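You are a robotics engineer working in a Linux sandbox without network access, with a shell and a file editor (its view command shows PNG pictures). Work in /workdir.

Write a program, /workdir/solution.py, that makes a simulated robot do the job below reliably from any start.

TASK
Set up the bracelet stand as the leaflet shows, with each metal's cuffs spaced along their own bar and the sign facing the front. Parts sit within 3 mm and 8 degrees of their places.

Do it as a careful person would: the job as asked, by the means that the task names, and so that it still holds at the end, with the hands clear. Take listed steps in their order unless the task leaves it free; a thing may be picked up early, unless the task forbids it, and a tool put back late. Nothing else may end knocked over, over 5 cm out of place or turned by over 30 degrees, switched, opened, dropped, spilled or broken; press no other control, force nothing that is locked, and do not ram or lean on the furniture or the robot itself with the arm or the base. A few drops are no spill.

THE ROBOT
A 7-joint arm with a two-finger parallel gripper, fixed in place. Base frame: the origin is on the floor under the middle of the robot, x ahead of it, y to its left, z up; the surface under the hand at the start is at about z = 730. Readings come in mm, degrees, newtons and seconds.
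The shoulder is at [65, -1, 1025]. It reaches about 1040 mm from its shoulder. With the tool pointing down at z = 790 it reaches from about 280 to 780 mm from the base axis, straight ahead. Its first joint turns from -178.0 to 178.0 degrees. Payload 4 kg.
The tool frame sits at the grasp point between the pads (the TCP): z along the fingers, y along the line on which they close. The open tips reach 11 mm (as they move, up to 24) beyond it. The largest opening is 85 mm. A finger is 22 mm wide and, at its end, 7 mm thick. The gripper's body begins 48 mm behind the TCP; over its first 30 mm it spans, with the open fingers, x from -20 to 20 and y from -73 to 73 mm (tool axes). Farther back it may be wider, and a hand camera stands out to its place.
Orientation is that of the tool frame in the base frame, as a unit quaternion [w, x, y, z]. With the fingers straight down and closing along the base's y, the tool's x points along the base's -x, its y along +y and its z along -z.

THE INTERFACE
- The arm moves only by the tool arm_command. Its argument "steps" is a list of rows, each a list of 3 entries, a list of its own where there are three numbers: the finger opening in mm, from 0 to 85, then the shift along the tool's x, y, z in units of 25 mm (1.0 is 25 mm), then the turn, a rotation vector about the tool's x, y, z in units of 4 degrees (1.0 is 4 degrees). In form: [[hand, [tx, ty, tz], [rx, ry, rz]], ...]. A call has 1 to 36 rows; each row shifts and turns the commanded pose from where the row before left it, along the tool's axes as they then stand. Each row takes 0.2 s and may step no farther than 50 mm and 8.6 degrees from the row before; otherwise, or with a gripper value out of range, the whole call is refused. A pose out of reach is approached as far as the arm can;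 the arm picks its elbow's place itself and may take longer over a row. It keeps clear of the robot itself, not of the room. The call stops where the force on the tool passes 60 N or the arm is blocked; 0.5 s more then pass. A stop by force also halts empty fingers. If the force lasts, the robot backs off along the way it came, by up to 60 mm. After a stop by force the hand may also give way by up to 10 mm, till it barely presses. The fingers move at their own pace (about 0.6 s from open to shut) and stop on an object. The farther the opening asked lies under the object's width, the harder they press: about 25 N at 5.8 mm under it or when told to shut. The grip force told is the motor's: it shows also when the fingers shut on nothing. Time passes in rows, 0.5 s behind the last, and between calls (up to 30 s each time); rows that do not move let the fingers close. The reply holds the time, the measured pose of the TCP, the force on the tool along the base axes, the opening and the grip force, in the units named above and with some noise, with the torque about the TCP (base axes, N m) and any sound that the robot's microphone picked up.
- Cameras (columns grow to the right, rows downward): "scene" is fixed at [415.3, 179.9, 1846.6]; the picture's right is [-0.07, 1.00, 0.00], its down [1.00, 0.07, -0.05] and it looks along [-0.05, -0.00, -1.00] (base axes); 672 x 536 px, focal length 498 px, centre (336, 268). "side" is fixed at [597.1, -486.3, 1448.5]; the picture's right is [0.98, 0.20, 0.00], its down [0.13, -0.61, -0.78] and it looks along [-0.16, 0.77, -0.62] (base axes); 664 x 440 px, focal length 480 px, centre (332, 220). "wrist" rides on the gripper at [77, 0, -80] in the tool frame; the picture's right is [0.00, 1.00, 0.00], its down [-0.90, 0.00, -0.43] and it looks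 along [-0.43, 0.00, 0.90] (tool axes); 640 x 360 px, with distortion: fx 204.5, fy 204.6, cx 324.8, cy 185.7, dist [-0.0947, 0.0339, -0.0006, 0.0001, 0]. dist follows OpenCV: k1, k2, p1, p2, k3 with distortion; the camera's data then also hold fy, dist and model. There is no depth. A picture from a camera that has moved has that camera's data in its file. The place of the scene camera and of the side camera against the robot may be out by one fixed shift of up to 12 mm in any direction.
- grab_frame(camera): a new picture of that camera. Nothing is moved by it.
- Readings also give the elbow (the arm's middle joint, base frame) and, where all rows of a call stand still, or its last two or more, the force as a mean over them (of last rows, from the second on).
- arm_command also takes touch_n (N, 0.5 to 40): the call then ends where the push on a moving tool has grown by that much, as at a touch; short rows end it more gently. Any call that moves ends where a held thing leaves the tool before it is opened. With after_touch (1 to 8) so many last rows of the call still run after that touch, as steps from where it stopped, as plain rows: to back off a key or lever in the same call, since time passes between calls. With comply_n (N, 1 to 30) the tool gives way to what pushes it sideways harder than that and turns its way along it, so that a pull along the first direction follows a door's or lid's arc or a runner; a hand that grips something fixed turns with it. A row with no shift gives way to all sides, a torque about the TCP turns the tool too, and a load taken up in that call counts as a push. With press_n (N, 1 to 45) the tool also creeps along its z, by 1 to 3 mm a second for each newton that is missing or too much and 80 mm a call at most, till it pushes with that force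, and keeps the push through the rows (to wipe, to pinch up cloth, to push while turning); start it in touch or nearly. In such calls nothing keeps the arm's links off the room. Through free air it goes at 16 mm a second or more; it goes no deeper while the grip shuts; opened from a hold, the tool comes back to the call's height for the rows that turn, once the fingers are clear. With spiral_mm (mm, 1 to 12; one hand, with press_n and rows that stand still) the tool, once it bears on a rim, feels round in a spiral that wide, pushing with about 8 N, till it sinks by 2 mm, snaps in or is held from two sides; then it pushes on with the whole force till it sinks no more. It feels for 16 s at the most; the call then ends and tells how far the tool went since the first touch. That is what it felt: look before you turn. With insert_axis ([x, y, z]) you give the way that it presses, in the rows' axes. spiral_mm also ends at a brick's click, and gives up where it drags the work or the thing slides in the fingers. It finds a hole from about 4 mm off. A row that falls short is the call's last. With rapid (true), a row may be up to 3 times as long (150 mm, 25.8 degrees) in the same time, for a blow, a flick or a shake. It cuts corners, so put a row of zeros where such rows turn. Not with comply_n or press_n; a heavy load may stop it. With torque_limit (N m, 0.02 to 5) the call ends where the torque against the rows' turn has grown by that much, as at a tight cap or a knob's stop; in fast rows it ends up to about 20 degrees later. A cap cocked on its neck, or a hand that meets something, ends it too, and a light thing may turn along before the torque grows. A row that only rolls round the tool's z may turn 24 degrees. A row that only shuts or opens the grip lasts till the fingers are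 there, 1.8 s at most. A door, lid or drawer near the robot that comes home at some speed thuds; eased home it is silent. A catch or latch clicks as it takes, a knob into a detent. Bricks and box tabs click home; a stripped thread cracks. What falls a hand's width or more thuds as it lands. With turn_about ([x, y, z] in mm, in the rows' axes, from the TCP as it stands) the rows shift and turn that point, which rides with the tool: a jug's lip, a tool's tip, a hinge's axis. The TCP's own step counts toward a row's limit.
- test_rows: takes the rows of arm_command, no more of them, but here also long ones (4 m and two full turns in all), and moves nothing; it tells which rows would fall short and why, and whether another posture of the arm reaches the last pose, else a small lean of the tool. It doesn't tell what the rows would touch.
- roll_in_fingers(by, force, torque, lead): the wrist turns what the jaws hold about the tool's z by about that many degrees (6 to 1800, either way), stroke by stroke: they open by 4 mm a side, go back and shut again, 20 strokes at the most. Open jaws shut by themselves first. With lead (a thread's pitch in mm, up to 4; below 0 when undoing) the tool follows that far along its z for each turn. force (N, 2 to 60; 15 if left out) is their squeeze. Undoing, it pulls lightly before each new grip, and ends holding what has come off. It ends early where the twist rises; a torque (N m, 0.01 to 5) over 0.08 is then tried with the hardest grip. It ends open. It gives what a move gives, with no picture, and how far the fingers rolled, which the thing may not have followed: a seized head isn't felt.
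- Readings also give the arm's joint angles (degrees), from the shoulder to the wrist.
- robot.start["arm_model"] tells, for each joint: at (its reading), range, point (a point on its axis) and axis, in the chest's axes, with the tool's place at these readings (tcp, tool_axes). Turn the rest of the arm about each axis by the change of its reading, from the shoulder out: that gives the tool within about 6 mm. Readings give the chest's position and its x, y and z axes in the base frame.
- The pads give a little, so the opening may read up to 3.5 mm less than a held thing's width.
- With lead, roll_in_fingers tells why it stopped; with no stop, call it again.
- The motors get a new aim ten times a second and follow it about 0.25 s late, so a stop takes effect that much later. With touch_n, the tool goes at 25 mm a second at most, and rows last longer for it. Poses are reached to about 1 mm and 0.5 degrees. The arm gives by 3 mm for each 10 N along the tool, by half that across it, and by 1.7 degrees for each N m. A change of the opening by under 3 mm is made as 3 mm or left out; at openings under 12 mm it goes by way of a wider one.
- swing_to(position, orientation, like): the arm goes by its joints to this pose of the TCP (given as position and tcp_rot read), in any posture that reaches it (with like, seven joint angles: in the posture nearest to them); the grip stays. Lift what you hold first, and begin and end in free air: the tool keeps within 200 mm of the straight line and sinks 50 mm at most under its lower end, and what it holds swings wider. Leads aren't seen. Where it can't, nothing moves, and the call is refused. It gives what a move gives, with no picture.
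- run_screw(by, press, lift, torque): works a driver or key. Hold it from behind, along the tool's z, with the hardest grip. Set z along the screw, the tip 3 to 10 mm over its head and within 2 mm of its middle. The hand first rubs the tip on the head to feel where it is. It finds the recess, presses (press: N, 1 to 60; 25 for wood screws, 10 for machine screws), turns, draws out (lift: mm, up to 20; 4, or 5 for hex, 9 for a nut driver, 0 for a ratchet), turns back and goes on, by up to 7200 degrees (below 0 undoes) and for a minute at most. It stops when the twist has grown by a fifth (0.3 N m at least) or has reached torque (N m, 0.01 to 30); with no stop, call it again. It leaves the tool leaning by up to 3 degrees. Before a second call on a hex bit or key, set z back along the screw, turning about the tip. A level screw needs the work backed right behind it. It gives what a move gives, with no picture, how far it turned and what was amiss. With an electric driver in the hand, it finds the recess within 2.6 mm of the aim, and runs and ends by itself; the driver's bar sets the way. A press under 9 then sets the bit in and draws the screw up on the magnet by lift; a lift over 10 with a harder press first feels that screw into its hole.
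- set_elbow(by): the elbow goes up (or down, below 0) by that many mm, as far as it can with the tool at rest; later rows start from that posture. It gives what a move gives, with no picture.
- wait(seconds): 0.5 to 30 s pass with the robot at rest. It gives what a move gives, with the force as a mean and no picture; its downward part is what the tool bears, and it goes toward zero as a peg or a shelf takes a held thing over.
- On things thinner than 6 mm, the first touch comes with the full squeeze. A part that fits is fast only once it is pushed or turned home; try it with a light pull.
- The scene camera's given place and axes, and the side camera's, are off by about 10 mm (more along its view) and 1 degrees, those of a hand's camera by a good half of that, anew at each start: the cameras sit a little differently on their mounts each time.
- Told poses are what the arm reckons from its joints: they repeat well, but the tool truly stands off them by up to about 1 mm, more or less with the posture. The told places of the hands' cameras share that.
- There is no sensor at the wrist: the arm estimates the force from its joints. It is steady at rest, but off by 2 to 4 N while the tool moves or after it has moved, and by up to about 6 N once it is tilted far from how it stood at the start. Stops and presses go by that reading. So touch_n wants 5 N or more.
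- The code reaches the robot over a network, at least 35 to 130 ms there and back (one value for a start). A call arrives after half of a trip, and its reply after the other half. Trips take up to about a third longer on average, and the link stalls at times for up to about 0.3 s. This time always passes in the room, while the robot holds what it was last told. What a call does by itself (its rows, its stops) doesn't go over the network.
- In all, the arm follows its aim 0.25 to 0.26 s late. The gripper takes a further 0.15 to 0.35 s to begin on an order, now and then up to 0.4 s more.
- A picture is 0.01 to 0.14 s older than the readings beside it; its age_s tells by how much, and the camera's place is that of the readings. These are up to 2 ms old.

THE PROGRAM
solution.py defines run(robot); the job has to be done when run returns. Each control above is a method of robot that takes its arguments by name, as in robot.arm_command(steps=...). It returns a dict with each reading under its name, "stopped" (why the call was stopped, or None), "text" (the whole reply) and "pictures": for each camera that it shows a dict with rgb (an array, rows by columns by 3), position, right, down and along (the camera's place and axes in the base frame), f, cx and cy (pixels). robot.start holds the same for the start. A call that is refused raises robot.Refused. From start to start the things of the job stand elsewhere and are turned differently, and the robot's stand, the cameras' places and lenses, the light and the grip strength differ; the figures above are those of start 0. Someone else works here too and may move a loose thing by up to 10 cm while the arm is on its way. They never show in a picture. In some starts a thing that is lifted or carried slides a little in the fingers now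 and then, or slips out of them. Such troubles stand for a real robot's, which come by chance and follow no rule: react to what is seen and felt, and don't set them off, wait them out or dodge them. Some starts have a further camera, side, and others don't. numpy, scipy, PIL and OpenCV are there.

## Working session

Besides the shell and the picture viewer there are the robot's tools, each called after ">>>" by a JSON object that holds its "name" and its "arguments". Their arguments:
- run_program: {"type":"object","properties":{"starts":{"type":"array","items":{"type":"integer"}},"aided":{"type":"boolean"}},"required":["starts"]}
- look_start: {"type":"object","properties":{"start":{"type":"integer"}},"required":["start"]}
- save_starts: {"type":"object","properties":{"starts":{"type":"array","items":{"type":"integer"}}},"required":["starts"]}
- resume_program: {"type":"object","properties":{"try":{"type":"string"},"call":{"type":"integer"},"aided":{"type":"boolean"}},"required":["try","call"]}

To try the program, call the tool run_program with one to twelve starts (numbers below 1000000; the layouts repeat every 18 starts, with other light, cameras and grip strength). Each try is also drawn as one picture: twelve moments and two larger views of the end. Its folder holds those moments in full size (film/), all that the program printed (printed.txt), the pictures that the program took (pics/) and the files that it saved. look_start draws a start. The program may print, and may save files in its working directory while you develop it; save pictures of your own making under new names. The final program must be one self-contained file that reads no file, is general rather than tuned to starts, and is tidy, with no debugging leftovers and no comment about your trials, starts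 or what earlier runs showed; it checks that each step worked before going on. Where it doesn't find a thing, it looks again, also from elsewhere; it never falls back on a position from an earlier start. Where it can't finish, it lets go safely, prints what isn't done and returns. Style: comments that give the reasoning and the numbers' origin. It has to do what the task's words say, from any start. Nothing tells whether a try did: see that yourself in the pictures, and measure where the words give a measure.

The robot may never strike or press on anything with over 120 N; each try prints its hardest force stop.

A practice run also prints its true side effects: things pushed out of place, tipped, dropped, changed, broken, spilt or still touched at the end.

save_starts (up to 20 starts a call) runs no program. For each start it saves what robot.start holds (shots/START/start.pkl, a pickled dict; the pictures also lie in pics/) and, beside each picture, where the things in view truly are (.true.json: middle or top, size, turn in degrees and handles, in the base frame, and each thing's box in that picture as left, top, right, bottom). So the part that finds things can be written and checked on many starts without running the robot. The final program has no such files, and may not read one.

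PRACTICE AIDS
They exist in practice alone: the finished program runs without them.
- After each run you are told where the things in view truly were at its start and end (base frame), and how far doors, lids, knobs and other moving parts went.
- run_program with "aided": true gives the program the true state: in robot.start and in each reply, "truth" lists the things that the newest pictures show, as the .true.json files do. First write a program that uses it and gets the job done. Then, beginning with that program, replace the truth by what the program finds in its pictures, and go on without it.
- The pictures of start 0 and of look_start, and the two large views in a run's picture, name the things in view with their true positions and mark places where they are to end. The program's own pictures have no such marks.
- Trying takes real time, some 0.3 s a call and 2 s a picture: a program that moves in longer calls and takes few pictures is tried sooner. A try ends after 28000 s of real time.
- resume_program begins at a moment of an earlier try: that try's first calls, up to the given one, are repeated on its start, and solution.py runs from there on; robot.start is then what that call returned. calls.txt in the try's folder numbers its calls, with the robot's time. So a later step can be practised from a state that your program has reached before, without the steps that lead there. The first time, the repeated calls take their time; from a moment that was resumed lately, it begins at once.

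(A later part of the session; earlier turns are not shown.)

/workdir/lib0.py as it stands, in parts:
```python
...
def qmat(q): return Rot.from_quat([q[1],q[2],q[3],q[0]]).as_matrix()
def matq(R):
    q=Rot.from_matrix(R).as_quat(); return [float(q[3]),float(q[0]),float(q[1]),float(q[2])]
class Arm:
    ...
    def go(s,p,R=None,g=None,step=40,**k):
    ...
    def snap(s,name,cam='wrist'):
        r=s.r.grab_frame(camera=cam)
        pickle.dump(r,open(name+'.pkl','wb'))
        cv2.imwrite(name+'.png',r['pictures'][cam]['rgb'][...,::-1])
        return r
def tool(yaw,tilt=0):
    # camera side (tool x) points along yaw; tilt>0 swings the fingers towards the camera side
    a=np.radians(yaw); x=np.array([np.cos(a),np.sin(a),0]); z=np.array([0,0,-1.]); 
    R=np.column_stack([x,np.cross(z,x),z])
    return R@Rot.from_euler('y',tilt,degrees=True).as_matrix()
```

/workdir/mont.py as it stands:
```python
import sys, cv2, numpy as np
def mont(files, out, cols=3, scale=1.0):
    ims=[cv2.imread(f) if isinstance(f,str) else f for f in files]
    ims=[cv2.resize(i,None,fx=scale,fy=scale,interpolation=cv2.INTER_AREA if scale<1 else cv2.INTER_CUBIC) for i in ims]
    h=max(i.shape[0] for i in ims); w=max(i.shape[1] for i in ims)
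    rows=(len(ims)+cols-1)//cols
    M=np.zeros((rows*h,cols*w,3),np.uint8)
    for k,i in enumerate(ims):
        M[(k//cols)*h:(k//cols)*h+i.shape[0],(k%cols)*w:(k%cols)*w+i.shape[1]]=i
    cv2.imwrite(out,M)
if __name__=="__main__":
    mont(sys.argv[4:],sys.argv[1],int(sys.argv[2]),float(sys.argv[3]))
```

View /workdir/v/a.png

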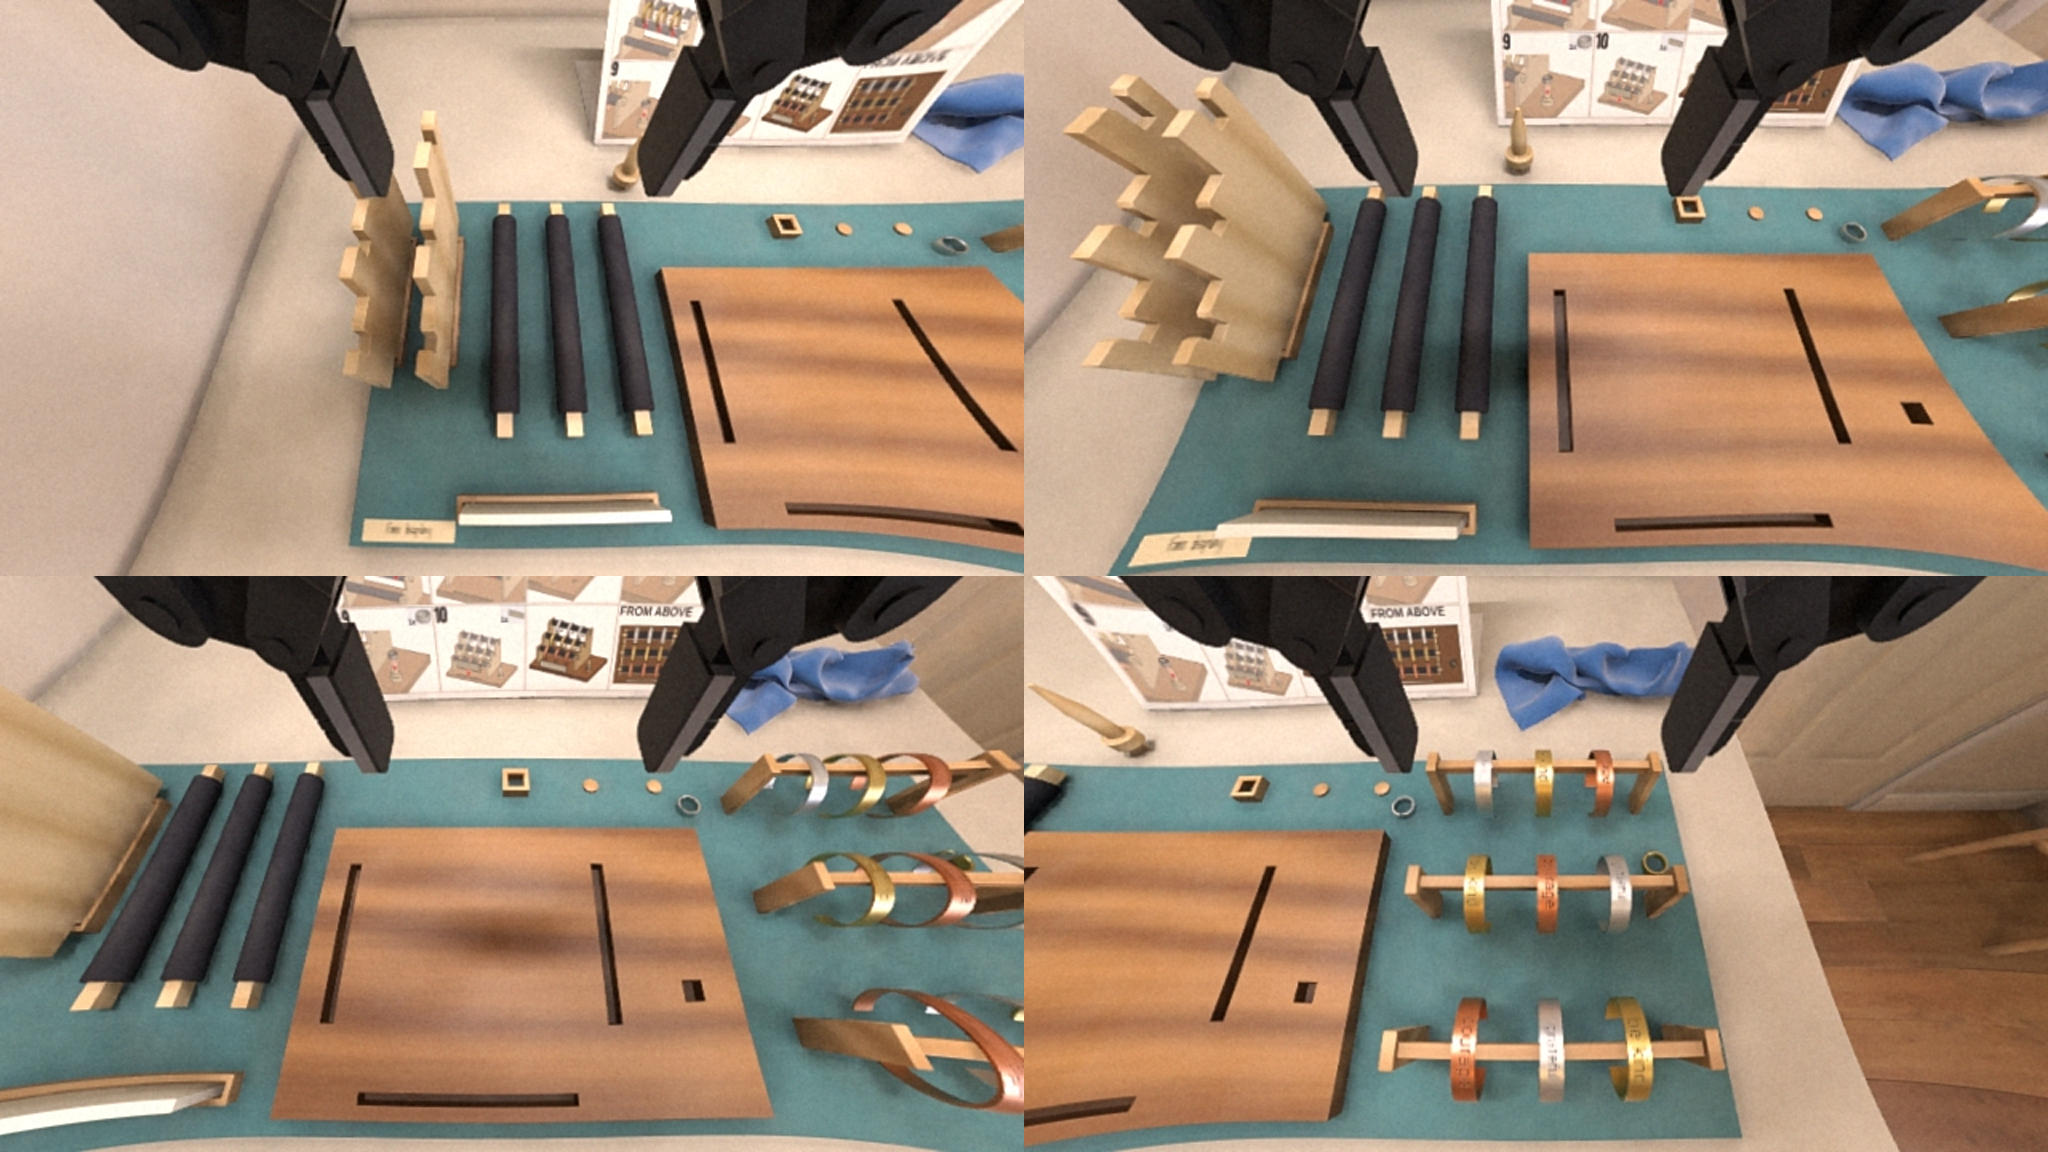

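View /workdir/v/b.png

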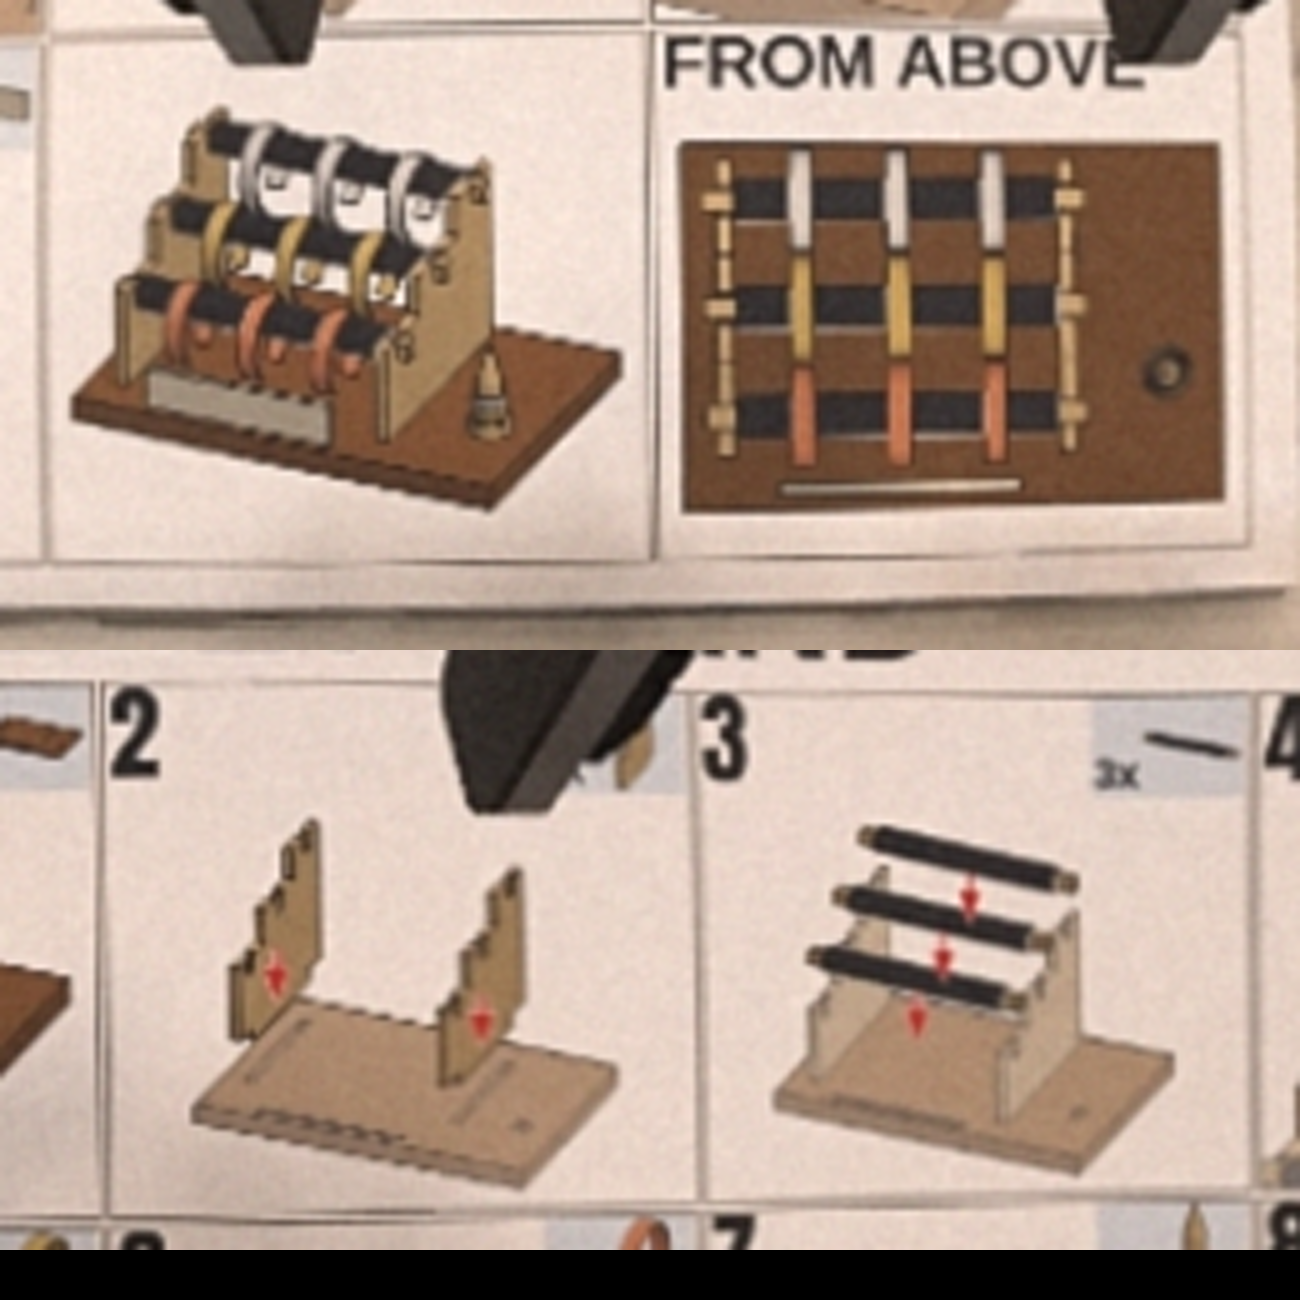

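```bash
cd /workdir; cat > exp2.py <<'E'
def run(robot):
    A=Arm(robot)
    def W(u,v,z): return np.array([481+v,179-u,z])
    C=np.array([77,0,-80])
    def turn(y0,y1,p):
        for y in np.linspace(y0,y1,int(abs(y1-y0)//90)+2)[1:]: A.go(p,tool(y))
    turn(180,0,W(450,-30,1020)) if False else None
    # j7=-117 at yaw 180 -> j7 rises with yaw
    turn(180,360,W(450,-30,1020))
    k=0
    def shot(u,v,z,yaw,tilt=0,via=None):
        nonlocal k
        R=tool(yaw,tilt)
        if via: A.go(np.r_[A.p[:2],via],A.R); A.go(np.r_[W(u,v,z)[:2],via],R)
        A.go(W(u,v,z),R); A.snap(f'c{k:02d}'); k+=1
    shot(555,-30,900,0); shot(555,-110,860,0); shot(555,40,860,0)
    shot(555,-30,880,-90); shot(620,-30,830,-90,-20,via=900); 
    shot(450,-30,900,90,via=920)
    shot(300,-40,900,90); shot(240,-40,850,90); shot(240,-40,900,45); shot(240,-40,900,0); shot(240,-60,850,0)
    shot(340,-80,820,0); shot(140,-30,830,0); shot(140,-30,830,-45);shot(240,-40,900,-45); shot(240,-40,900,-90); shot(240,-40,850,-90,-20)
    shot(240,-40,850,-90,20)
    shot(0,0,870,-90,via=900); shot(-20,10,830,-90,-35); shot(10,10,800,-90,-45)
    shot(0,-90,810,-90,0,via=900); shot(0,-60,850,0,0,via=900);shot(0,60,830,0,0); shot(-15,-130,830,0,-25)
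    shot(-130,10,960,0,via=980);shot(-130,10,960,-90);shot(-130,10,960,-45)
    shot(110,130,850,-90,0,via=980); shot(140,140,800,-90,-30); shot(160,140,770,-90,-30)
    shot(250,90,800,-90,0,via=860); shot(400,90,850,90,0,via=900)
    A.go(W(240,0,1000),tool(0))
    A.snap('side0','side')
E
cat lib0.py exp2.py > solution.py
```

```text
(no output)
```

>>> {"name": "run_program", "arguments": {"starts": [7]}}

```text
start 7: the program ran to its end; ended at 63 s after 89 calls; force stops 0; side effects: none; picture: runs/004_start7/film.png
truly, at the start (base frame, mm): stepped side middle [491.0, 334.0, 811.0], turned -90.0 degrees; stepped side middle [491.0, 286.0, 811.0], turned -90.0 degrees; velvet bar middle [481.0, 234.0, 751.0], turned 0.0 degrees; velvet bar middle [481.0, 179.0, 751.0], turned 0.0 degrees; velvet bar middle [481.0, 124.0, 751.0], turned 0.0 degrees; copper cuff middle [451.0, -378.0, 776.0], turned -90.0 degrees; copper cuff middle [351.0, -330.0, 776.0], turned -90.0 degrees; copper cuff middle [551.0, -426.0, 776.0], turned -90.0 degrees; brass cuff middle [351.0, -426.0, 776.0], turned -90.0 degrees; brass cuff middle [451.0, -330.0, 776.0], turned -90.0 degrees; brass cuff middle [551.0, -378.0, 776.0], turned -90.0 degrees; aluminium cuff middle [551.0, -330.0, 776.0], turned -90.0 degrees; aluminium cuff middle [451.0, -426.0, 776.0], turned -90.0 degrees; aluminium cuff middle [351.0, -378.0, 776.0], turned -90.0 degrees; shop sign middle [319.0, 194.0, 760.0], turned -90.0 degrees; ring post middle [643.0, 92.0, 767.0], turned -41.0 degrees
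truly, at the end (base frame, mm): stepped side middle [491.0, 334.0, 811.0], turned -90.0 degrees; stepped side middle [491.0, 286.0, 811.0], turned -90.0 degrees; velvet bar middle [481.0, 234.0, 751.0], turned 0.0 degrees; velvet bar middle [481.0, 179.0, 751.0], turned 0.0 degrees; velvet bar middle [481.0, 124.0, 751.0], turned 0.0 degrees; copper cuff middle [451.0, -378.0, 776.0], turned -90.0 degrees; copper cuff middle [351.0, -330.0, 776.0], turned -90.0 degrees; copper cuff middle [551.0, -426.0, 776.0], turned -90.0 degrees; brass cuff middle [351.0, -426.0, 776.0], turned -90.0 degrees; brass cuff middle [451.0, -330.0, 776.0], turned -90.0 degrees; brass cuff middle [551.0, -378.0, 776.0], turned -90.0 degrees; aluminium cuff middle [551.0, -330.0, 776.0], turned -90.0 degrees; aluminium cuff middle [451.0, -426.0, 776.0], turned -90.0 degrees; aluminium cuff middle [351.0, -378.0, 776.0], turned -90.0 degrees; shop sign middle [319.0, 194.0, 760.0], turned -90.0 degrees; ring post middle [643.0, 92.0, 767.0], turned -41.0 degrees
22.2, 79.3, 125.0, 112.2, -67.1, 117.7, -175.0] [] 48.8
go [491. 309. 980.] err [ -72.9 -442.9  -55. ] [-1.51 -2.27 86.58] None [-0.9, -0.8, 0.6] 85.3 [22.3, 79.3, 125.0, 112.3, -67.0, 117.7, -175.1] [] 49.6
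go [491. 309. 960.] err [ -74.  -442.   -34.9] [-1.51 -2.27 86.01] None [-1.2, 0.1, 0.2] 85.3 [22.5, 79.4, 125.2, 112.6, -66.8, 117.7, -175.4] [] 50.4
go [491. 309. 960.] err [ -74.9 -441.4  -34.8] [ -3.74  -0.75 175.99] None [-1.4, -1.0, 0.6] 85.3 [22.6, 79.3, 125.3, 112.8, -66.6, 117.6, -175.2] [] 51.2
go [491. 309. 960.] err [ -76.1 -440.2  -35. ] [ -2.88  -2.07 130.67] None [-2.3, -0.8, -0.4] 85.3 [22.7, 79.2, 125.4, 113.3, -66.6, 117.6, -175.3] [] 52.1
go [ 414.9 -131.2  980. ] err [ -1.8  -1.2 -36.5] [0. 0. 0.] None [-0.9, -0.1, 0.6] 85.3 [22.6, 77.0, 126.5, 111.6, -64.6, 118.0, -175.3] [] 52.9
go [611.  69. 980.] err [-197.9 -201.4  -37. ] [ -4.1   -0.87 175.65] None [-0.9, -0.1, 0.6] 85.3 [22.6, 77.1, 126.5, 111.7, -64.6, 118.0, -175.3] [] 53.7
go [611.  69. 850.] err [-198.9 -200.7   92.8] [ -4.97  -0.99 175.63] None [-2.0, -0.9, 0.7] 85.3 [22.6, 76.9, 126.5, 112.3, -64.7, 117.9, -174.9] [] 54.5
go [621.  39. 800.] err [-210.  -171.   141.6] [ -6.48 -46.53 169.8 ] None [-2.0, -1.6, 0.3] 85.3 [22.6, 77.1, 126.5, 112.5, -64.7, 117.8, -175.2] [] 55.3
go [621.  19. 770.] err [-209.9 -151.   171.8] [ -6.48 -46.53 169.8 ] None [-2.0, -1.7, 0.4] 85.3 [22.6, 77.0, 126.5, 112.5, -64.7, 117.8, -175.2] [] 56.2
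go [ 411.1 -132.   860. ] err [-0.4 -0.1 -0.8] [0. 0. 0.] None [-1.0, -0.9, -0.5] 85.3 [24.6, 82.3, 116.3, 120.0, -72.5, 109.4, -175.3] [] 57.6
go [571. -71. 860.] err [-159.5  -60.4   -0.7] [ -4.67  -0.98 173.37] None [-1.4, -1.6, -0.1] 85.3 [22.1, 88.0, 122.2, 119.9, -74.2, 117.4, -175.2] [] 58.5
go [571. -71. 800.] err [-160.5  -60.7   59.4] [ -4.9   -0.98 172.87] None [-1.5, -0.7, -0.1] 85.3 [22.0, 87.9, 122.2, 120.1, -74.0, 117.4, -175.4] [] 59.2
go [ 410.5 -131.7  900. ] err [-1.4  0.2 -0.3] [0. 0. 0.] None [-1.5, -0.4, -0.3] 85.3 [22.0, 82.8, 125.0, 117.0, -69.0, 117.9, -175.5] [] 60.4
go [ 571. -221.  900.] err [-161.9   89.5   -0.6] [ 0.57 -3.16 -7.05] None [-1.5, -0.5, -0.3] 85.3 [22.0, 82.8, 125.0, 117.0, -69.0, 117.9, -175.5] [] 61.2
go [ 571. -221.  850.] err [-158.7   86.    48.2] [ 0.73 -3.65 -6.57] None [-2.2, 1.3, 1.6] 85.3 [21.6, 82.8, 124.5, 116.8, -69.8, 117.7, -175.2] [] 62.0
go [ 481.  -61. 1000.] err [ -69.2  -73.7 -101. ] [-2.26 -3.39 83.4 ] None [-2.3, 0.2, 1.0] 85.3 [21.6, 82.6, 124.5, 116.9, -69.7, 117.7, -175.1] [] 62.8
```

```bash
cd /workdir; cut -c1-190 runs/004_start7/printed.txt | head -30; grep -n "text" -r runs/004_start7/calls.txt | head
```

```text
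go [ 451. -271. 1020.] err [0.  0.4 0. ] [0.18 0.37 0.16] None [-2.4, -1.3, -1.0] 85.3 [-45.3, 25.4, -16.4, 79.8, 7.3, 76.2, -91.2] [] 2.4
go [ 451. -271. 1020.] err [ 0.1 -0.9  0.2] [-0.16 -0.04  0.1 ] None [-1.7, -1.3, 1.7] 85.3 [-53.4, 27.0, -29.5, 79.8, 13.3, 76.5, -36.4] [] 4.8
go [ 451. -271. 1020.] err [-0.7  0.8  0.1] [-0.11 -0.34 -0.23] None [-1.6, -0.4, 1.6] 85.3 [-61.3, 29.9, -43.7, 80.0, 20.6, 77.9, 17.1] [] 7.1
go [ 451. -376.  900.] err [ 0.7 -0.3 -0.1] [ 0.23 -0.11 -0.23] None [-1.1, 0.4, -0.6] 85.3 [-64.4, 44.7, -38.5, 77.3, 28.1, 67.6, 23.2] [] 8.7
go [ 371. -376.  860.] err [-0.7 -0.4  0.5] [ 0.   -0.11  0.11] None [-1.0, 1.5, 0.6] 85.3 [-74.5, 41.9, -39.4, 92.6, 30.4, 56.5, 25.3] [] 9.9
go [ 521. -376.  860.] err [ 0.2  0.6 -1.5] [-0.23  0.69  0.11] None [-2.9, -1.1, 0.2] 85.3 [-55.6, 53.7, -37.0, 66.6, 31.7, 69.7, 19.3] [] 11.4
go [ 451. -376.  880.] err [-0.3  0.3  0.3] [ 0.   -0.49 -0.  ] None [-2.7, -1.2, 0.1] 85.3 [-53.4, 41.0, -16.2, 80.2, 11.9, 60.1, -55.0] [] 14.6
go [ 450.7 -375.7  900. ] err [-0.3 -0.1 -0.6] [-0.16 -0.    0.16] None [-2.3, -1.1, 0.3] 85.3 [-53.4, 39.7, -16.3, 78.8, 11.3, 62.8, -54.3] [] 15.5
go [ 451. -441.  900.] err [ 0.4 -0.1  0.5] [-0.05  0.07  0.09] None [-0.9, 0.6, -0.4] 85.3 [-59.7, 60.6, -18.5, 38.9, 3.1, 97.1, -41.6] [] 16.8
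go [ 451. -441.  830.] err [ 0.3  0.6 -1.3] [ 0.36  0.22 -0.29] None [1.3, -1.1, 1.1] 85.3 [-60.9, 64.6, -19.9, 44.4, 4.9, 88.5, -41.6] [] 17.7
go [ 451.3 -440.4  920. ] err [-1.1  0.1  0.9] [-0.16 -0.16 -0.03] None [-0.1, -0.6, -1.1] 85.3 [-59.9, 60.0, -19.4, 36.7, 3.3, 100.1, -42.5] [] 19.0
go [ 451. -271.  920.] err [0.6 0.9 0.1] [-0.08 -0.24  0.49] None [-1.5, -0.9, 1.9] 85.3 [5.2, 76.8, 114.1, 93.5, -74.4, 112.3, -175.3] [] 25.4
go [ 451. -271.  900.] err [-0.9 -1.1  0. ] [ 0.    0.32 -0.32] None [0.5, -1.6, 2.7] 85.3 [5.0, 78.9, 113.1, 94.7, -75.8, 111.5, -175.6] [] 26.1
go [ 441. -121.  900.] err [ -0.5 -28.5   0. ] [ 0.08 -0.41  0.49] None [-1.4, 0.1, 0.4] 85.3 [20.4, 82.9, 121.7, 108.2, -72.0, 117.3, -175.4] [] 27.7
go [441. -61. 850.] err [ -1.7 -79.1  44. ] [ 0.24 -0.41  0.65] None [-2.7, 0.2, -0.3] 85.3 [21.8, 83.5, 121.6, 109.6, -72.1, 117.1, -175.6] [] 28.6
go [441. -61. 900.] err [ -3.  -79.6  -6.2] [ 0.07 -0.48 45.65] None [-1.6, -0.7, 0.2] 85.3 [21.7, 83.5, 121.5, 109.8, -72.0, 117.0, -175.3] [] 29.5
go [441. -61. 900.] err [ -4.3 -78.8  -6.2] [-0.51 -1.02 90.16] None [-0.8, -0.6, 0.6] 85.3 [21.8, 83.4, 121.6, 110.5, -72.1, 116.9, -175.3] [] 30.3
go [421. -61. 850.] err [ 14.8 -78.8  44. ] [-0.51 -0.89 90.16] None [0.3, -0.2, -0.3] 85.3 [21.8, 83.3, 121.6, 110.6, -72.0, 116.9, -175.2] [] 31.2
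go [ 401. -161.  820.] err [33.9 20.8 72.9] [-0.51 -1.02 89.59] None [0.6, -0.8, 1.0] 85.3 [21.8, 83.4, 121.6, 110.9, -72.0, 116.8, -175.4] [] 32.0
go [451.  39. 830.] err [ -17.2 -179.2   62.8] [-0.51 -0.89 89.59] None [-0.2, -0.5, 0.6] 85.3 [21.8, 83.4, 121.6, 111.0, -71.8, 116.8, -175.2] [] 32.9
go [451.  39. 830.] err [ -17.3 -178.    62.9] [ -0.98  -0.85 134.1 ] None [0.0, -0.2, 0.4] 85.3 [21.9, 83.4, 121.7, 111.1, -71.8, 116.8, -175.8] [] 33.7
go [441. -61. 900.] err [ -8.7 -78.4  -7.1] [ -0.98  -0.85 134.1 ] None [-0.2, -0.2, -0.3] 85.3 [21.9, 83.4, 121.7, 111.3, -71.7, 116.8, -175.5] [] 34.6
go [441. -61. 900.] err [ -9.5 -78.6  -7.2] [ -2.4   -0.63 178.52] None [-1.2, 0.7, 0.5] 85.3 [21.5, 83.8, 122.4, 111.9, -72.0, 117.4, -175.3] [] 35.5
go [441. -61. 850.] err [-10.7 -78.9  43. ] [ -2.76 -31.67 175.98] None [-1.2, 0.5, 0.8] 85.3 [21.5, 83.7, 122.4, 112.1, -71.8, 117.4, -175.1] [] 36.3
go [441. -61. 850.] err [-11.6 -78.9  42. ] [ -1.81  30.24 175.14] None [-0.6, -0.1, 1.0] 85.3 [21.5, 83.8, 122.4, 112.3, -71.8, 117.3, -175.3] [] 37.2
go [ 429.4 -139.9  900. ] err [0.  0.1 0.1] [0.   0.16 0.08] None [-0.7, -0.8, -0.5] 85.3 [21.5, 82.8, 122.8, 111.6, -70.9, 117.5, -175.4] [] 38.0
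go [481. 179. 900.] err [-5.150e+01 -3.189e+02  1.000e-01] [ -2.39  -0.63 178.04] None [-0.7, -0.8, -0.4] 85.3 [21.5, 82.8, 122.8, 111.6, -70.9, 117.5, -175.4] [] 38.8
go [481. 179. 870.] err [ -52.5 -319.    30.1] [ -2.39  -0.63 178.04] None [-0.8, -0.3, -0.8] 85.3 [21.5, 82.8, 122.8, 111.8, -70.8, 117.5, -175.2] [] 39.6
go [491. 199. 830.] err [ -63.6 -338.1   70.1] [ -3.42 -54.16 169.68] None [-1.5, 0.4, 0.4] 85.3 [21.6, 82.8, 123.0, 112.1, -70.7, 117.5, -175.5] [] 40.4
go [491. 169. 800.] err [ -64.7 -308.3   99. ] [ -3.71 -68.79 164.42] None [-1.5, 0.8, 1.9] 85.3 [21.6, 82.9, 122.9, 112.3, -70.6, 117.4, -175.3] [] 41.3
```

```bash
cd /workdir; cat >> lib0.py <<'E'
class Kin:
    def __init__(s,start):
        m=start['arm_model']; C=np.array(start['chest axes']).T; o=np.array(start['chest position'])
        s.at=np.array(m['at']); s.lim=np.array(m['range']); s.pt=np.array(m['point'])@C.T+o
        s.ax=np.array(m['axis'])@C.T; s.ax/=np.linalg.norm(s.ax,axis=1)[:,None]
        s.p0=C@m['tcp']+o; s.R0=C@np.array(m['tool_axes']).T
    def fk(s,q):
        R=np.eye(3); t=np.zeros(3); P=[];Ax=[]
        for a,p,d in zip(s.ax,s.pt,np.radians(q-s.at)):
            P.append(R@p+t); Ax.append(R@a)
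            r=cv2.Rodrigues(a*d)[0]; t=t+R@(p-r@p); R=R@r
        return R@s.p0+t,R@s.R0,np.array(P),np.array(Ax)
    def ik(s,p,R,j3=0.):
        w=p-R[:,2]*310-s.pt[0]; az=np.degrees(np.arctan2(w[1],w[0]))
        yaw=np.degrees(np.arctan2(R[1,1],R[0,1]))+90
        q=np.array([az,30,j3,90,0,60,(yaw-az+180)%360-180.]); free=[0,1,3,4,5,6]
        for _ in range(40):
            pc,Rc,P,Ax=s.fk(q)
            e=np.r_[p-pc,300*cv2.Rodrigues(R@Rc.T)[0].ravel()]
            if np.linalg.norm(e)<0.05: break
            J=np.vstack([np.cross(Ax,pc-P).T,300*Ax.T])[:,free]
            d=np.degrees(np.linalg.solve(J.T@J+50*np.eye(6),J.T@e)); q[free]+=d*min(1,25/np.abs(d).max())
        else: return None
        q[6]=(q[6]+180)%360-180
        return q
E
cat > exp2.py <<'E'
def run(robot):
    A=Arm(robot); K=Kin(robot.start)
    def W(u,v,z): return np.array([481+v,179-u,z])
    def swing(p,R):
        q=K.ik(p,R); print('ik',np.round(q))
        r=robot.swing_to(position=p.tolist(),orientation=matq(R),like=q.tolist())
        A.p,A.R=np.array(r['position']),qmat(r['tcp_rot']); print('swing',np.round(A.p-p,1),r['joint angles'],r['clock'],r['stopped'])
    swing(W(450,-30,1020),tool(0))
    k=0
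    def shot(u,v,z,yaw,tilt=0,via=None):
        nonlocal k
        R=tool(yaw,tilt)
        if via: A.go(np.r_[A.p[:2],via],A.R); swing(np.r_[W(u,v,z)[:2],via],R)
        A.go(W(u,v,z),R); A.snap(f'c{k:02d}'); k+=1
    shot(555,-30,900,0); shot(555,-110,860,0); shot(555,40,860,0)
    shot(555,-30,880,-90,via=920); shot(620,-30,830,-90,-20,via=900); 
    shot(450,-30,900,90,via=920)
    shot(300,-40,900,90); shot(240,-40,850,90); shot(240,-40,900,45); shot(240,-40,900,0,via=900); shot(240,-60,850,0)
    shot(340,-80,820,0); shot(140,-30,830,0); shot(140,-30,830,-45);shot(240,-40,900,-45); shot(240,-40,900,-90,via=900); shot(240,-40,850,-90,-20)
    shot(240,-40,850,-90,20)
    shot(0,0,870,-90,via=900); shot(-20,10,830,-90,-35); shot(10,10,800,-90,-45)
    shot(0,-90,810,-90,0,via=900); shot(0,-60,850,0,0,via=900);shot(0,60,830,0,0); shot(-15,-130,830,0,0)
    shot(-130,10,960,0,via=980);shot(-130,10,960,-90);shot(-130,10,960,-45)
    shot(110,130,850,-90,0,via=980); shot(140,140,800,-90,-30); shot(160,140,770,-90,-30)
    shot(250,90,800,-90,0,via=860); shot(400,90,850,90,0,via=900)
    A.go(W(240,0,1000),tool(0))
    A.snap('side0','side')
E
cat lib0.py exp2.py > solution.py
```

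```text
(no output)
```

>>> {"name": "run_program", "arguments": {"starts": [7]}}

```text
start 7: the program ran to its end; ended at 121 s after 93 calls; force stops 0; side effects: none; picture: runs/005_start7/film.png
truly, at the start (base frame, mm): stepped side middle [491.0, 334.0, 811.0], turned -90.0 degrees; stepped side middle [491.0, 286.0, 811.0], turned -90.0 degrees; velvet bar middle [481.0, 234.0, 751.0], turned 0.0 degrees; velvet bar middle [481.0, 179.0, 751.0], turned 0.0 degrees; velvet bar middle [481.0, 124.0, 751.0], turned 0.0 degrees; copper cuff middle [451.0, -378.0, 776.0], turned -90.0 degrees; copper cuff middle [351.0, -330.0, 776.0], turned -90.0 degrees; copper cuff middle [551.0, -426.0, 776.0], turned -90.0 degrees; brass cuff middle [351.0, -426.0, 776.0], turned -90.0 degrees; brass cuff middle [451.0, -330.0, 776.0], turned -90.0 degrees; brass cuff middle [551.0, -378.0, 776.0], turned -90.0 degrees; aluminium cuff middle [551.0, -330.0, 776.0], turned -90.0 degrees; aluminium cuff middle [451.0, -426.0, 776.0], turned -90.0 degrees; aluminium cuff middle [351.0, -378.0, 776.0], turned -90.0 degrees; shop sign middle [319.0, 194.0, 760.0], turned -90.0 degrees; ring post middle [643.0, 92.0, 767.0], turned -41.0 degrees
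truly, at the end (base frame, mm): stepped side middle [491.0, 334.0, 811.0], turned -90.0 degrees; stepped side middle [491.0, 286.0, 811.0], turned -90.0 degrees; velvet bar middle [481.0, 234.0, 751.0], turned 0.0 degrees; velvet bar middle [481.0, 179.0, 751.0], turned 0.0 degrees; velvet bar middle [481.0, 124.0, 751.0], turned 0.0 degrees; copper cuff middle [451.0, -378.0, 776.0], turned -90.0 degrees; copper cuff middle [351.0, -330.0, 776.0], turned -90.0 degrees; copper cuff middle [551.0, -426.0, 776.0], turned -90.0 degrees; brass cuff middle [351.0, -426.0, 776.0], turned -90.0 degrees; brass cuff middle [451.0, -330.0, 776.0], turned -90.0 degrees; brass cuff middle [551.0, -378.0, 776.0], turned -90.0 degrees; aluminium cuff middle [551.0, -330.0, 776.0], turned -90.0 degrees; aluminium cuff middle [451.0, -426.0, 776.0], turned -90.0 degrees; aluminium cuff middle [351.0, -378.0, 776.0], turned -90.0 degrees; shop sign middle [319.0, 194.0, 760.0], turned -90.0 degrees; ring post middle [643.0, 92.0, 767.0], turned -41.0 degrees
9.1, 40.5, -1.2, 90.2, 0.4, 49.2, -20.6] [] 82.0
go [351. 194. 830.] err [-0.1 -0.8 -0.4] [ 0.   -0.34  0.34] None [-1.6, 0.2, 1.2] 85.3 [32.9, 25.4, -0.9, 122.4, 1.1, 32.0, -34.3] [] 83.8
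go [350.9 193.2 980. ] err [0.3 0.5 0.6] [0.11 0.   0.  ] None [-2.1, -1.7, -0.4] 85.3 [32.2, 9.8, -1.5, 108.6, 0.4, 61.3, -33.7] [] 85.2
ik [ 35.  33.   0.  73.   0.  74. -35.]
swing [ 0.1  0.3 -0.6] [35.0, 32.9, -1.1, 73.5, 0.8, 73.5, -35.9] 87.5 None
go [491. 309. 960.] err [ 0.2 -0.5  0.5] [-0.11  0.34 -0.23] None [-1.8, -0.3, 0.1] 85.3 [34.8, 34.0, -1.1, 75.2, 0.6, 71.1, -36.1] [] 88.3
go [491. 309. 960.] err [-0.7 -0.6  0.6] [ 0.4  -0.24 -0.4 ] None [-1.1, -2.1, 1.4] 85.3 [47.2, 33.9, 20.5, 77.0, -12.2, 70.8, -116.4] [] 91.6
go [491. 309. 960.] err [ 0.1  0.2 -0.3] [-0.17  0.19  0.44] None [-2.4, -1.7, 0.2] 85.3 [41.0, 33.9, 9.4, 75.8, -5.5, 70.9, -75.9] [] 93.6
go [491.1 309.2 980. ] err [0.1 0.2 0.4] [ 0.06 -0.15 -0.11] None [-1.3, 1.2, -0.3] 85.3 [41.0, 33.0, 9.6, 73.5, -5.3, 74.1, -76.2] [] 94.5
ik [  7.  36.   0.  67.   0.  76. -97.]
swing [ 0.  -0.5 -0.4] [6.4, 36.5, -1.2, 67.2, 0.9, 76.4, -97.7] 96.8 None
go [611.  69. 850.] err [ 0.1  0.6 -0.5] [ 0.32  0.   -0.08] None [-1.2, -0.1, -0.2] 85.3 [6.6, 43.7, -0.5, 79.0, 0.0, 57.3, -97.0] [] 98.3
go [621.  39. 800.] err [0.6 0.  1.1] [-0.34 -0.18  0.04] None [1.8, -0.5, 0.8] 85.3 [-20.9, 54.8, -17.6, 77.7, -18.1, 55.5, -68.7] [] 100.1
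go [621.  19. 770.] err [-0.7  0.4  0.1] [0.25 0.02 0.26] None [0.8, -2.1, 1.3] 85.3 [-23.7, 58.6, -19.0, 76.9, -16.5, 54.1, -66.5] [] 101.1
go [620.3  19.4 860. ] err [ 0.3 -0.5  0.5] [-0.18 -0.02  0.08] None [-0.2, -3.1, -1.0] 85.3 [-23.2, 50.4, -18.4, 74.6, -17.3, 63.5, -70.5] [] 102.3
ik [ -8.  38.   0.  88.   0.  54. -82.]
swing [ 0.2 -0.1 -0.1] [-8.0, 38.5, 0.3, 87.4, -0.4, 54.1, -81.4] 104.0 None
go [571. -71. 800.] err [ 0.1 -0.3  0.1] [-0.24 -0.24 -0.32] None [-1.5, -0.7, 0.5] 85.3 [-7.3, 43.6, 1.1, 90.8, -0.7, 45.4, -81.7] [] 104.9
go [571.1 -71.3 900. ] err [-0.4 -0.1  0.7] [-0.08 -0.08  0.  ] None [-3.1, -2.4, 0.2] 85.3 [-6.8, 35.2, 1.9, 85.1, -1.0, 59.5, -81.4] [] 106.3
ik [-24.  40.   0.  75.   0.  64. 114.]
swing [-0.4 -0.3  0.3] [-23.8, 40.4, -0.3, 75.2, 0.1, 64.4, 113.7] 116.9 None
go [ 571. -221.  850.] err [ 0.5 -0.1 -0.8] [ 0.16 -0.   -0.4 ] None [-0.6, -1.8, 0.8] 85.3 [-23.8, 44.0, -0.5, 78.4, 0.3, 57.6, 113.0] [] 117.9
go [ 481.  -61. 1000.] err [-0.9  1.1  0.1] [-0.46 -0.11  0.34] None [-2.1, -0.7, 1.1] 85.3 [8.1, 18.5, 21.9, 93.9, -6.8, 68.8, 15.5] [] 121.1
```

```bash
cd /workdir; d=runs/005_start7; python3 mont.py v/a.png 3 1 $d/c{03,04,05,07,11,13,18,19,20,21,23,24,25,26,28,29,30,31}.png
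```

```text
(no output)
```

View /workdir/v/a.png

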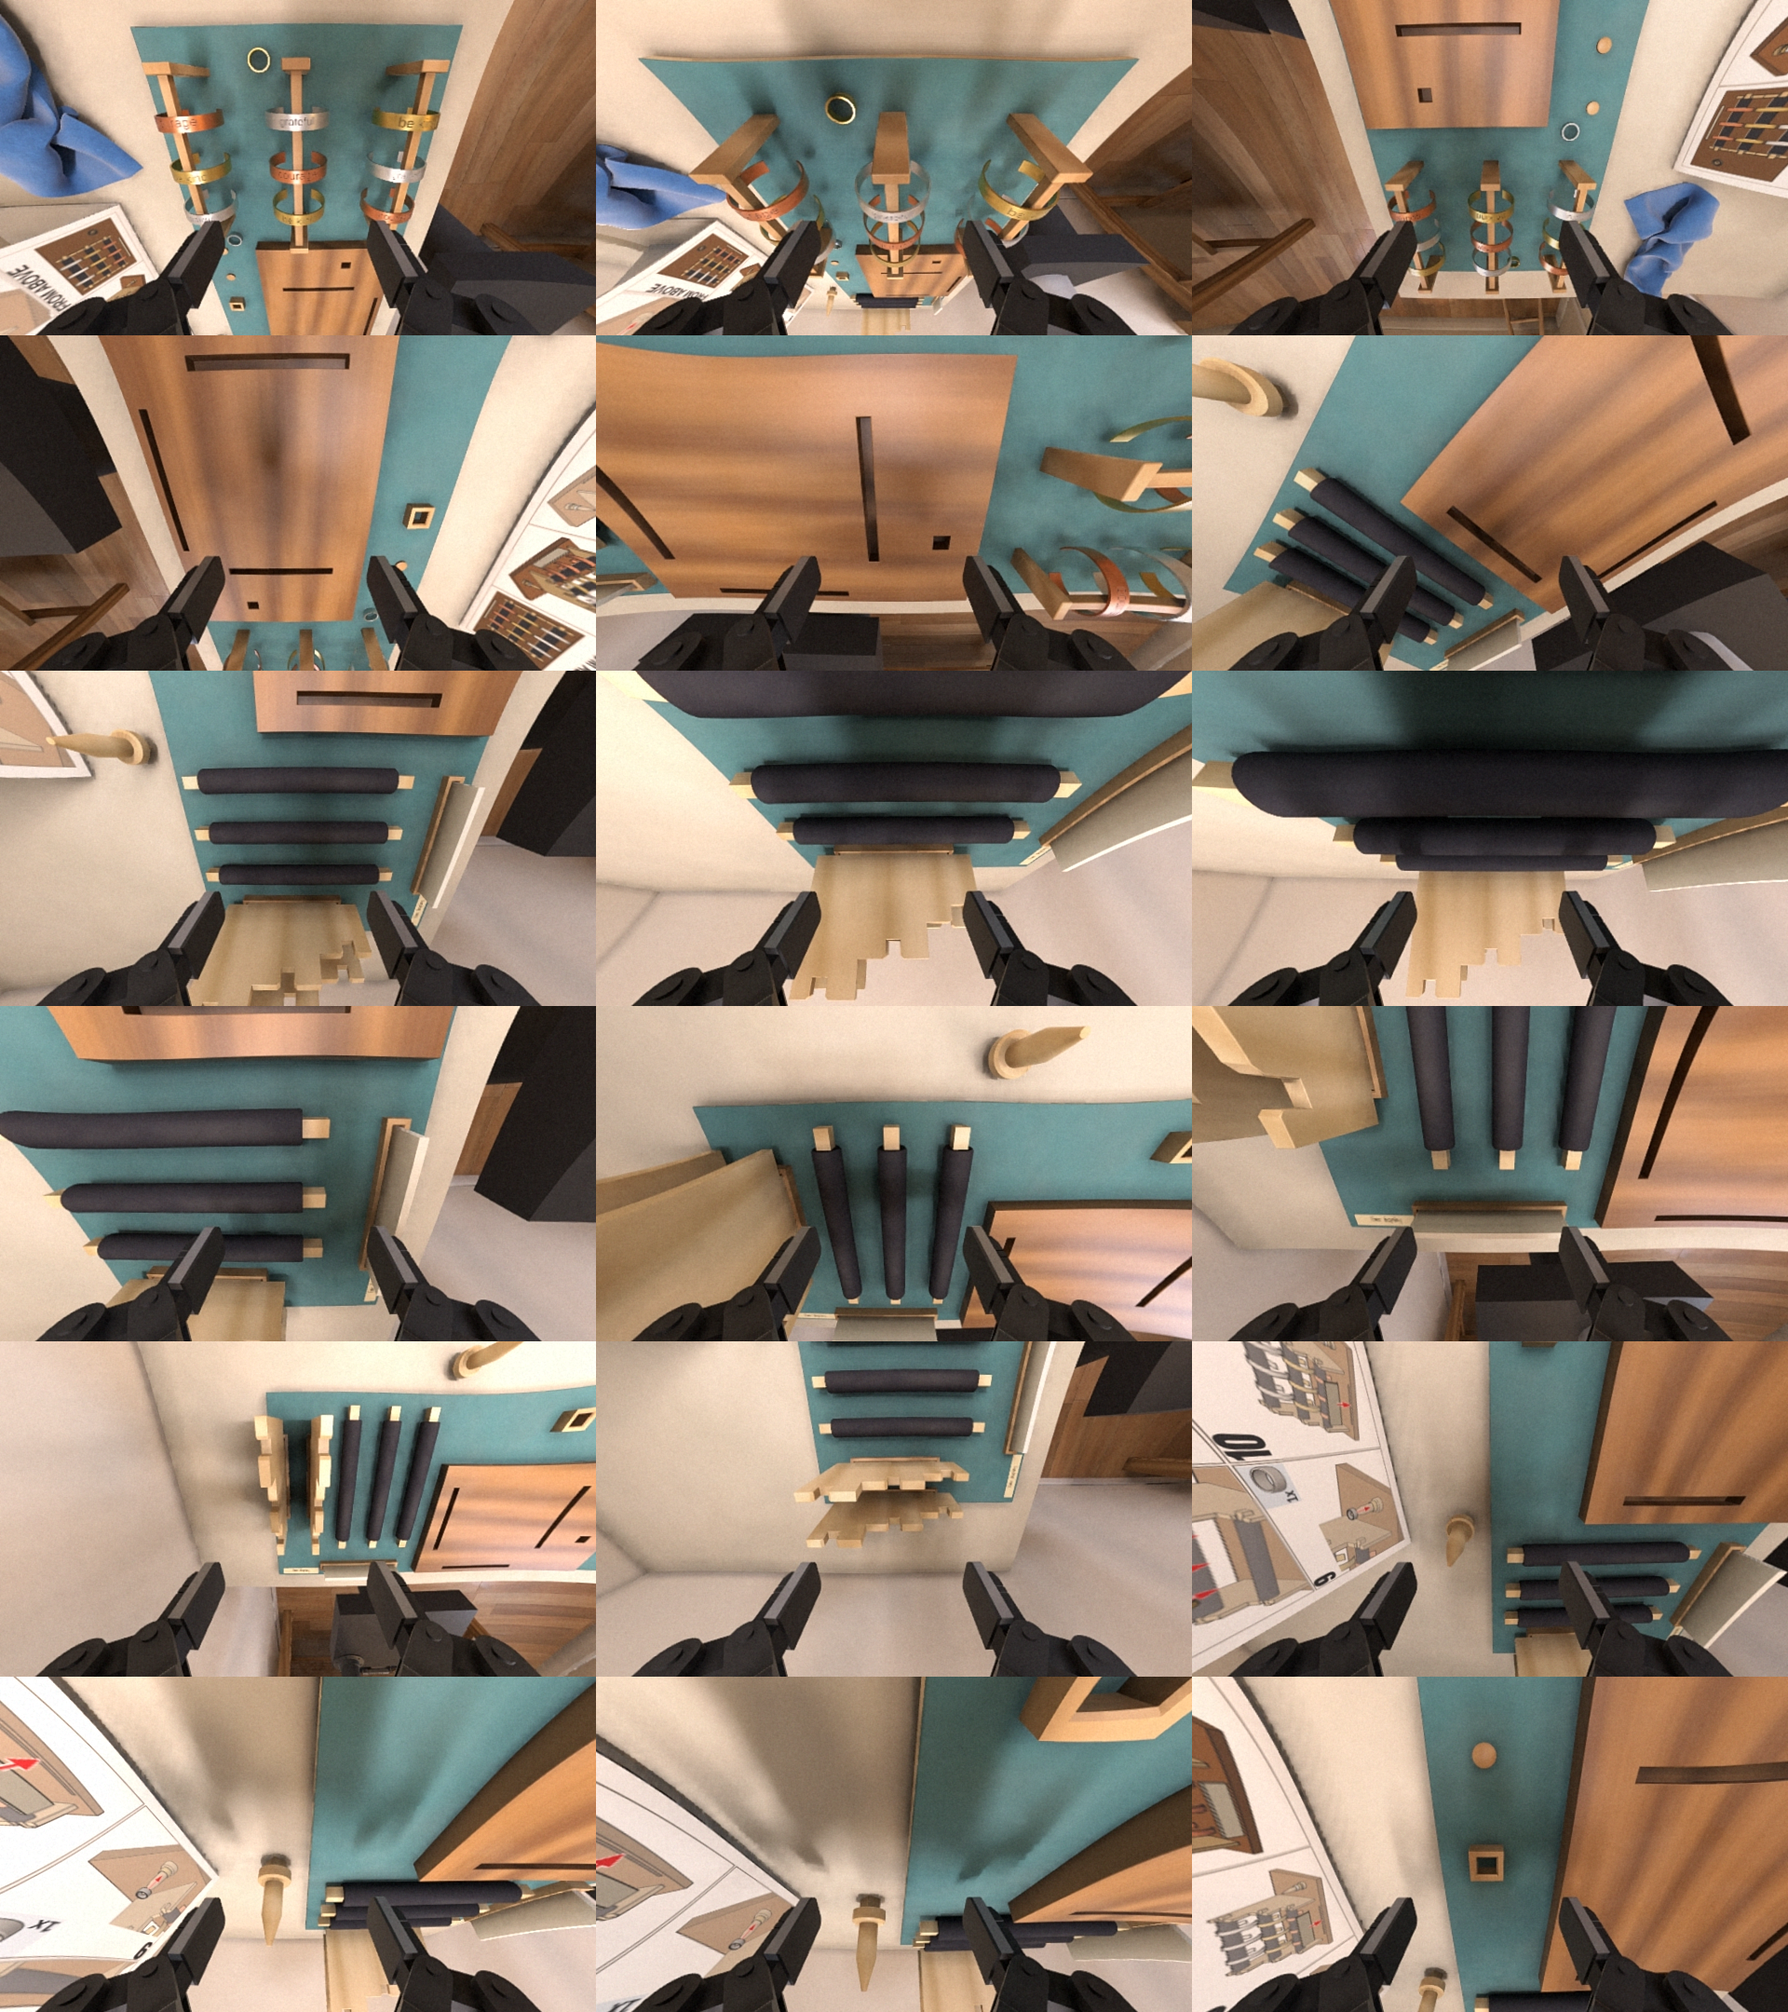

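```bash
cd /workdir; cat > meas.py <<'E'
import numpy as np, cv2, pickle, glob
from scipy.spatial.transform import Rotation as Rot
from scipy.optimize import least_squares
from scipy.ndimage import map_coordinates
from mont import mont
def load(f,cam='wrist'): return pickle.load(open(f,'rb'))['pictures'][cam]
class V:
    def __init__(s,p,o=(481,179),yaw=-90):
        s.p=p; s.rgb=p['rgb']; a=np.radians(yaw); M=np.array([[np.cos(a),-np.sin(a),0],[np.sin(a),np.cos(a),0],[0,0,1]])
        s.R0=M.T@Rot.from_matrix(np.column_stack([p['right'],p['down'],p['along']])).as_matrix(); s.c0=M.T@(p['position']-np.r_[o,0])
        s.set(np.zeros(6)); s.f=cv2.GaussianBlur(s.rgb.astype(np.float32),(0,0),0.7)
    def set(s,h,e=np.zeros(3)): s.c=s.c0+s.R0@h[:3]+e; s.R=s.R0@Rot.from_rotvec(np.radians(h[3:6])).as_matrix()
    def proj(s,P):
        X=(P-s.c)@s.R; z=np.maximum(X[...,2],1e-3); x=X[...,0]/z; y=X[...,1]/z; p=s.p
        k1,k2,p1,p2,k3=p.get('dist',np.zeros(5)); r=x*x+y*y; d=1+r*(k1+r*(k2+r*k3))
        return np.stack([p['f']*(x*d+2*p1*x*y+p2*(r+2*x*x))+p['cx'],p.get('fy',p['f'])*(y*d+p1*(r+2*y*y)+2*p2*x*y)+p['cy']],-1)
    def ortho(s,o,a,b,na,nb,res):
        A,B=np.meshgrid(np.arange(0,na,res),np.arange(0,nb,res))
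        P=np.array(o,float)+A[...,None]*np.array(a)+B[...,None]*np.array(b)
        q=np.clip(s.proj(P),-100,2000).astype(np.float32)
        return cv2.remap(s.rgb,q[...,0],q[...,1],cv2.INTER_CUBIC)[...,::-1].copy()
def grid(im,x0,y0,res,step,sx=1,sy=-1):
    h,w=im.shape[:2]; ov=im.copy()
    for x in np.arange(-1000,1200,step):
        c=int(round((x-x0)*sx/res))
        if 0<=c<w: cv2.line(ov,(c,0),(c,h),(255,255,0),1); cv2.putText(im,f'{x:g}',(c+1,12),0,0.4,(0,255,255),1); cv2.putText(ov,f'{x:g}',(c+1,12),0,0.4,(0,255,255),1)
        r=int(round((x-y0)*sy/res))
        if 0<=r<h: cv2.line(ov,(0,r),(w,r),(255,255,0),1); cv2.putText(im,f'{x:g}',(1,r-2),0,0.4,(0,255,255),1); cv2.putText(ov,f'{x:g}',(1,r-2),0,0.4,(0,255,255),1)
    return cv2.addWeighted(im,0.7,ov,0.3,0)
E
python3 - <<'E'
from meas import *
d='runs/005_start7/'
out=[]
for k in (9,15):
    v=V(load(d+f'c{k:02d}.pkl')); out.append(grid(v.ortho((60,130,755),(1,0,0),(0,-1,0),400,330,0.4),60,130,0.4,20))
mont(out,'v/a.png',2,1)
E
```

```text
(no output)
```

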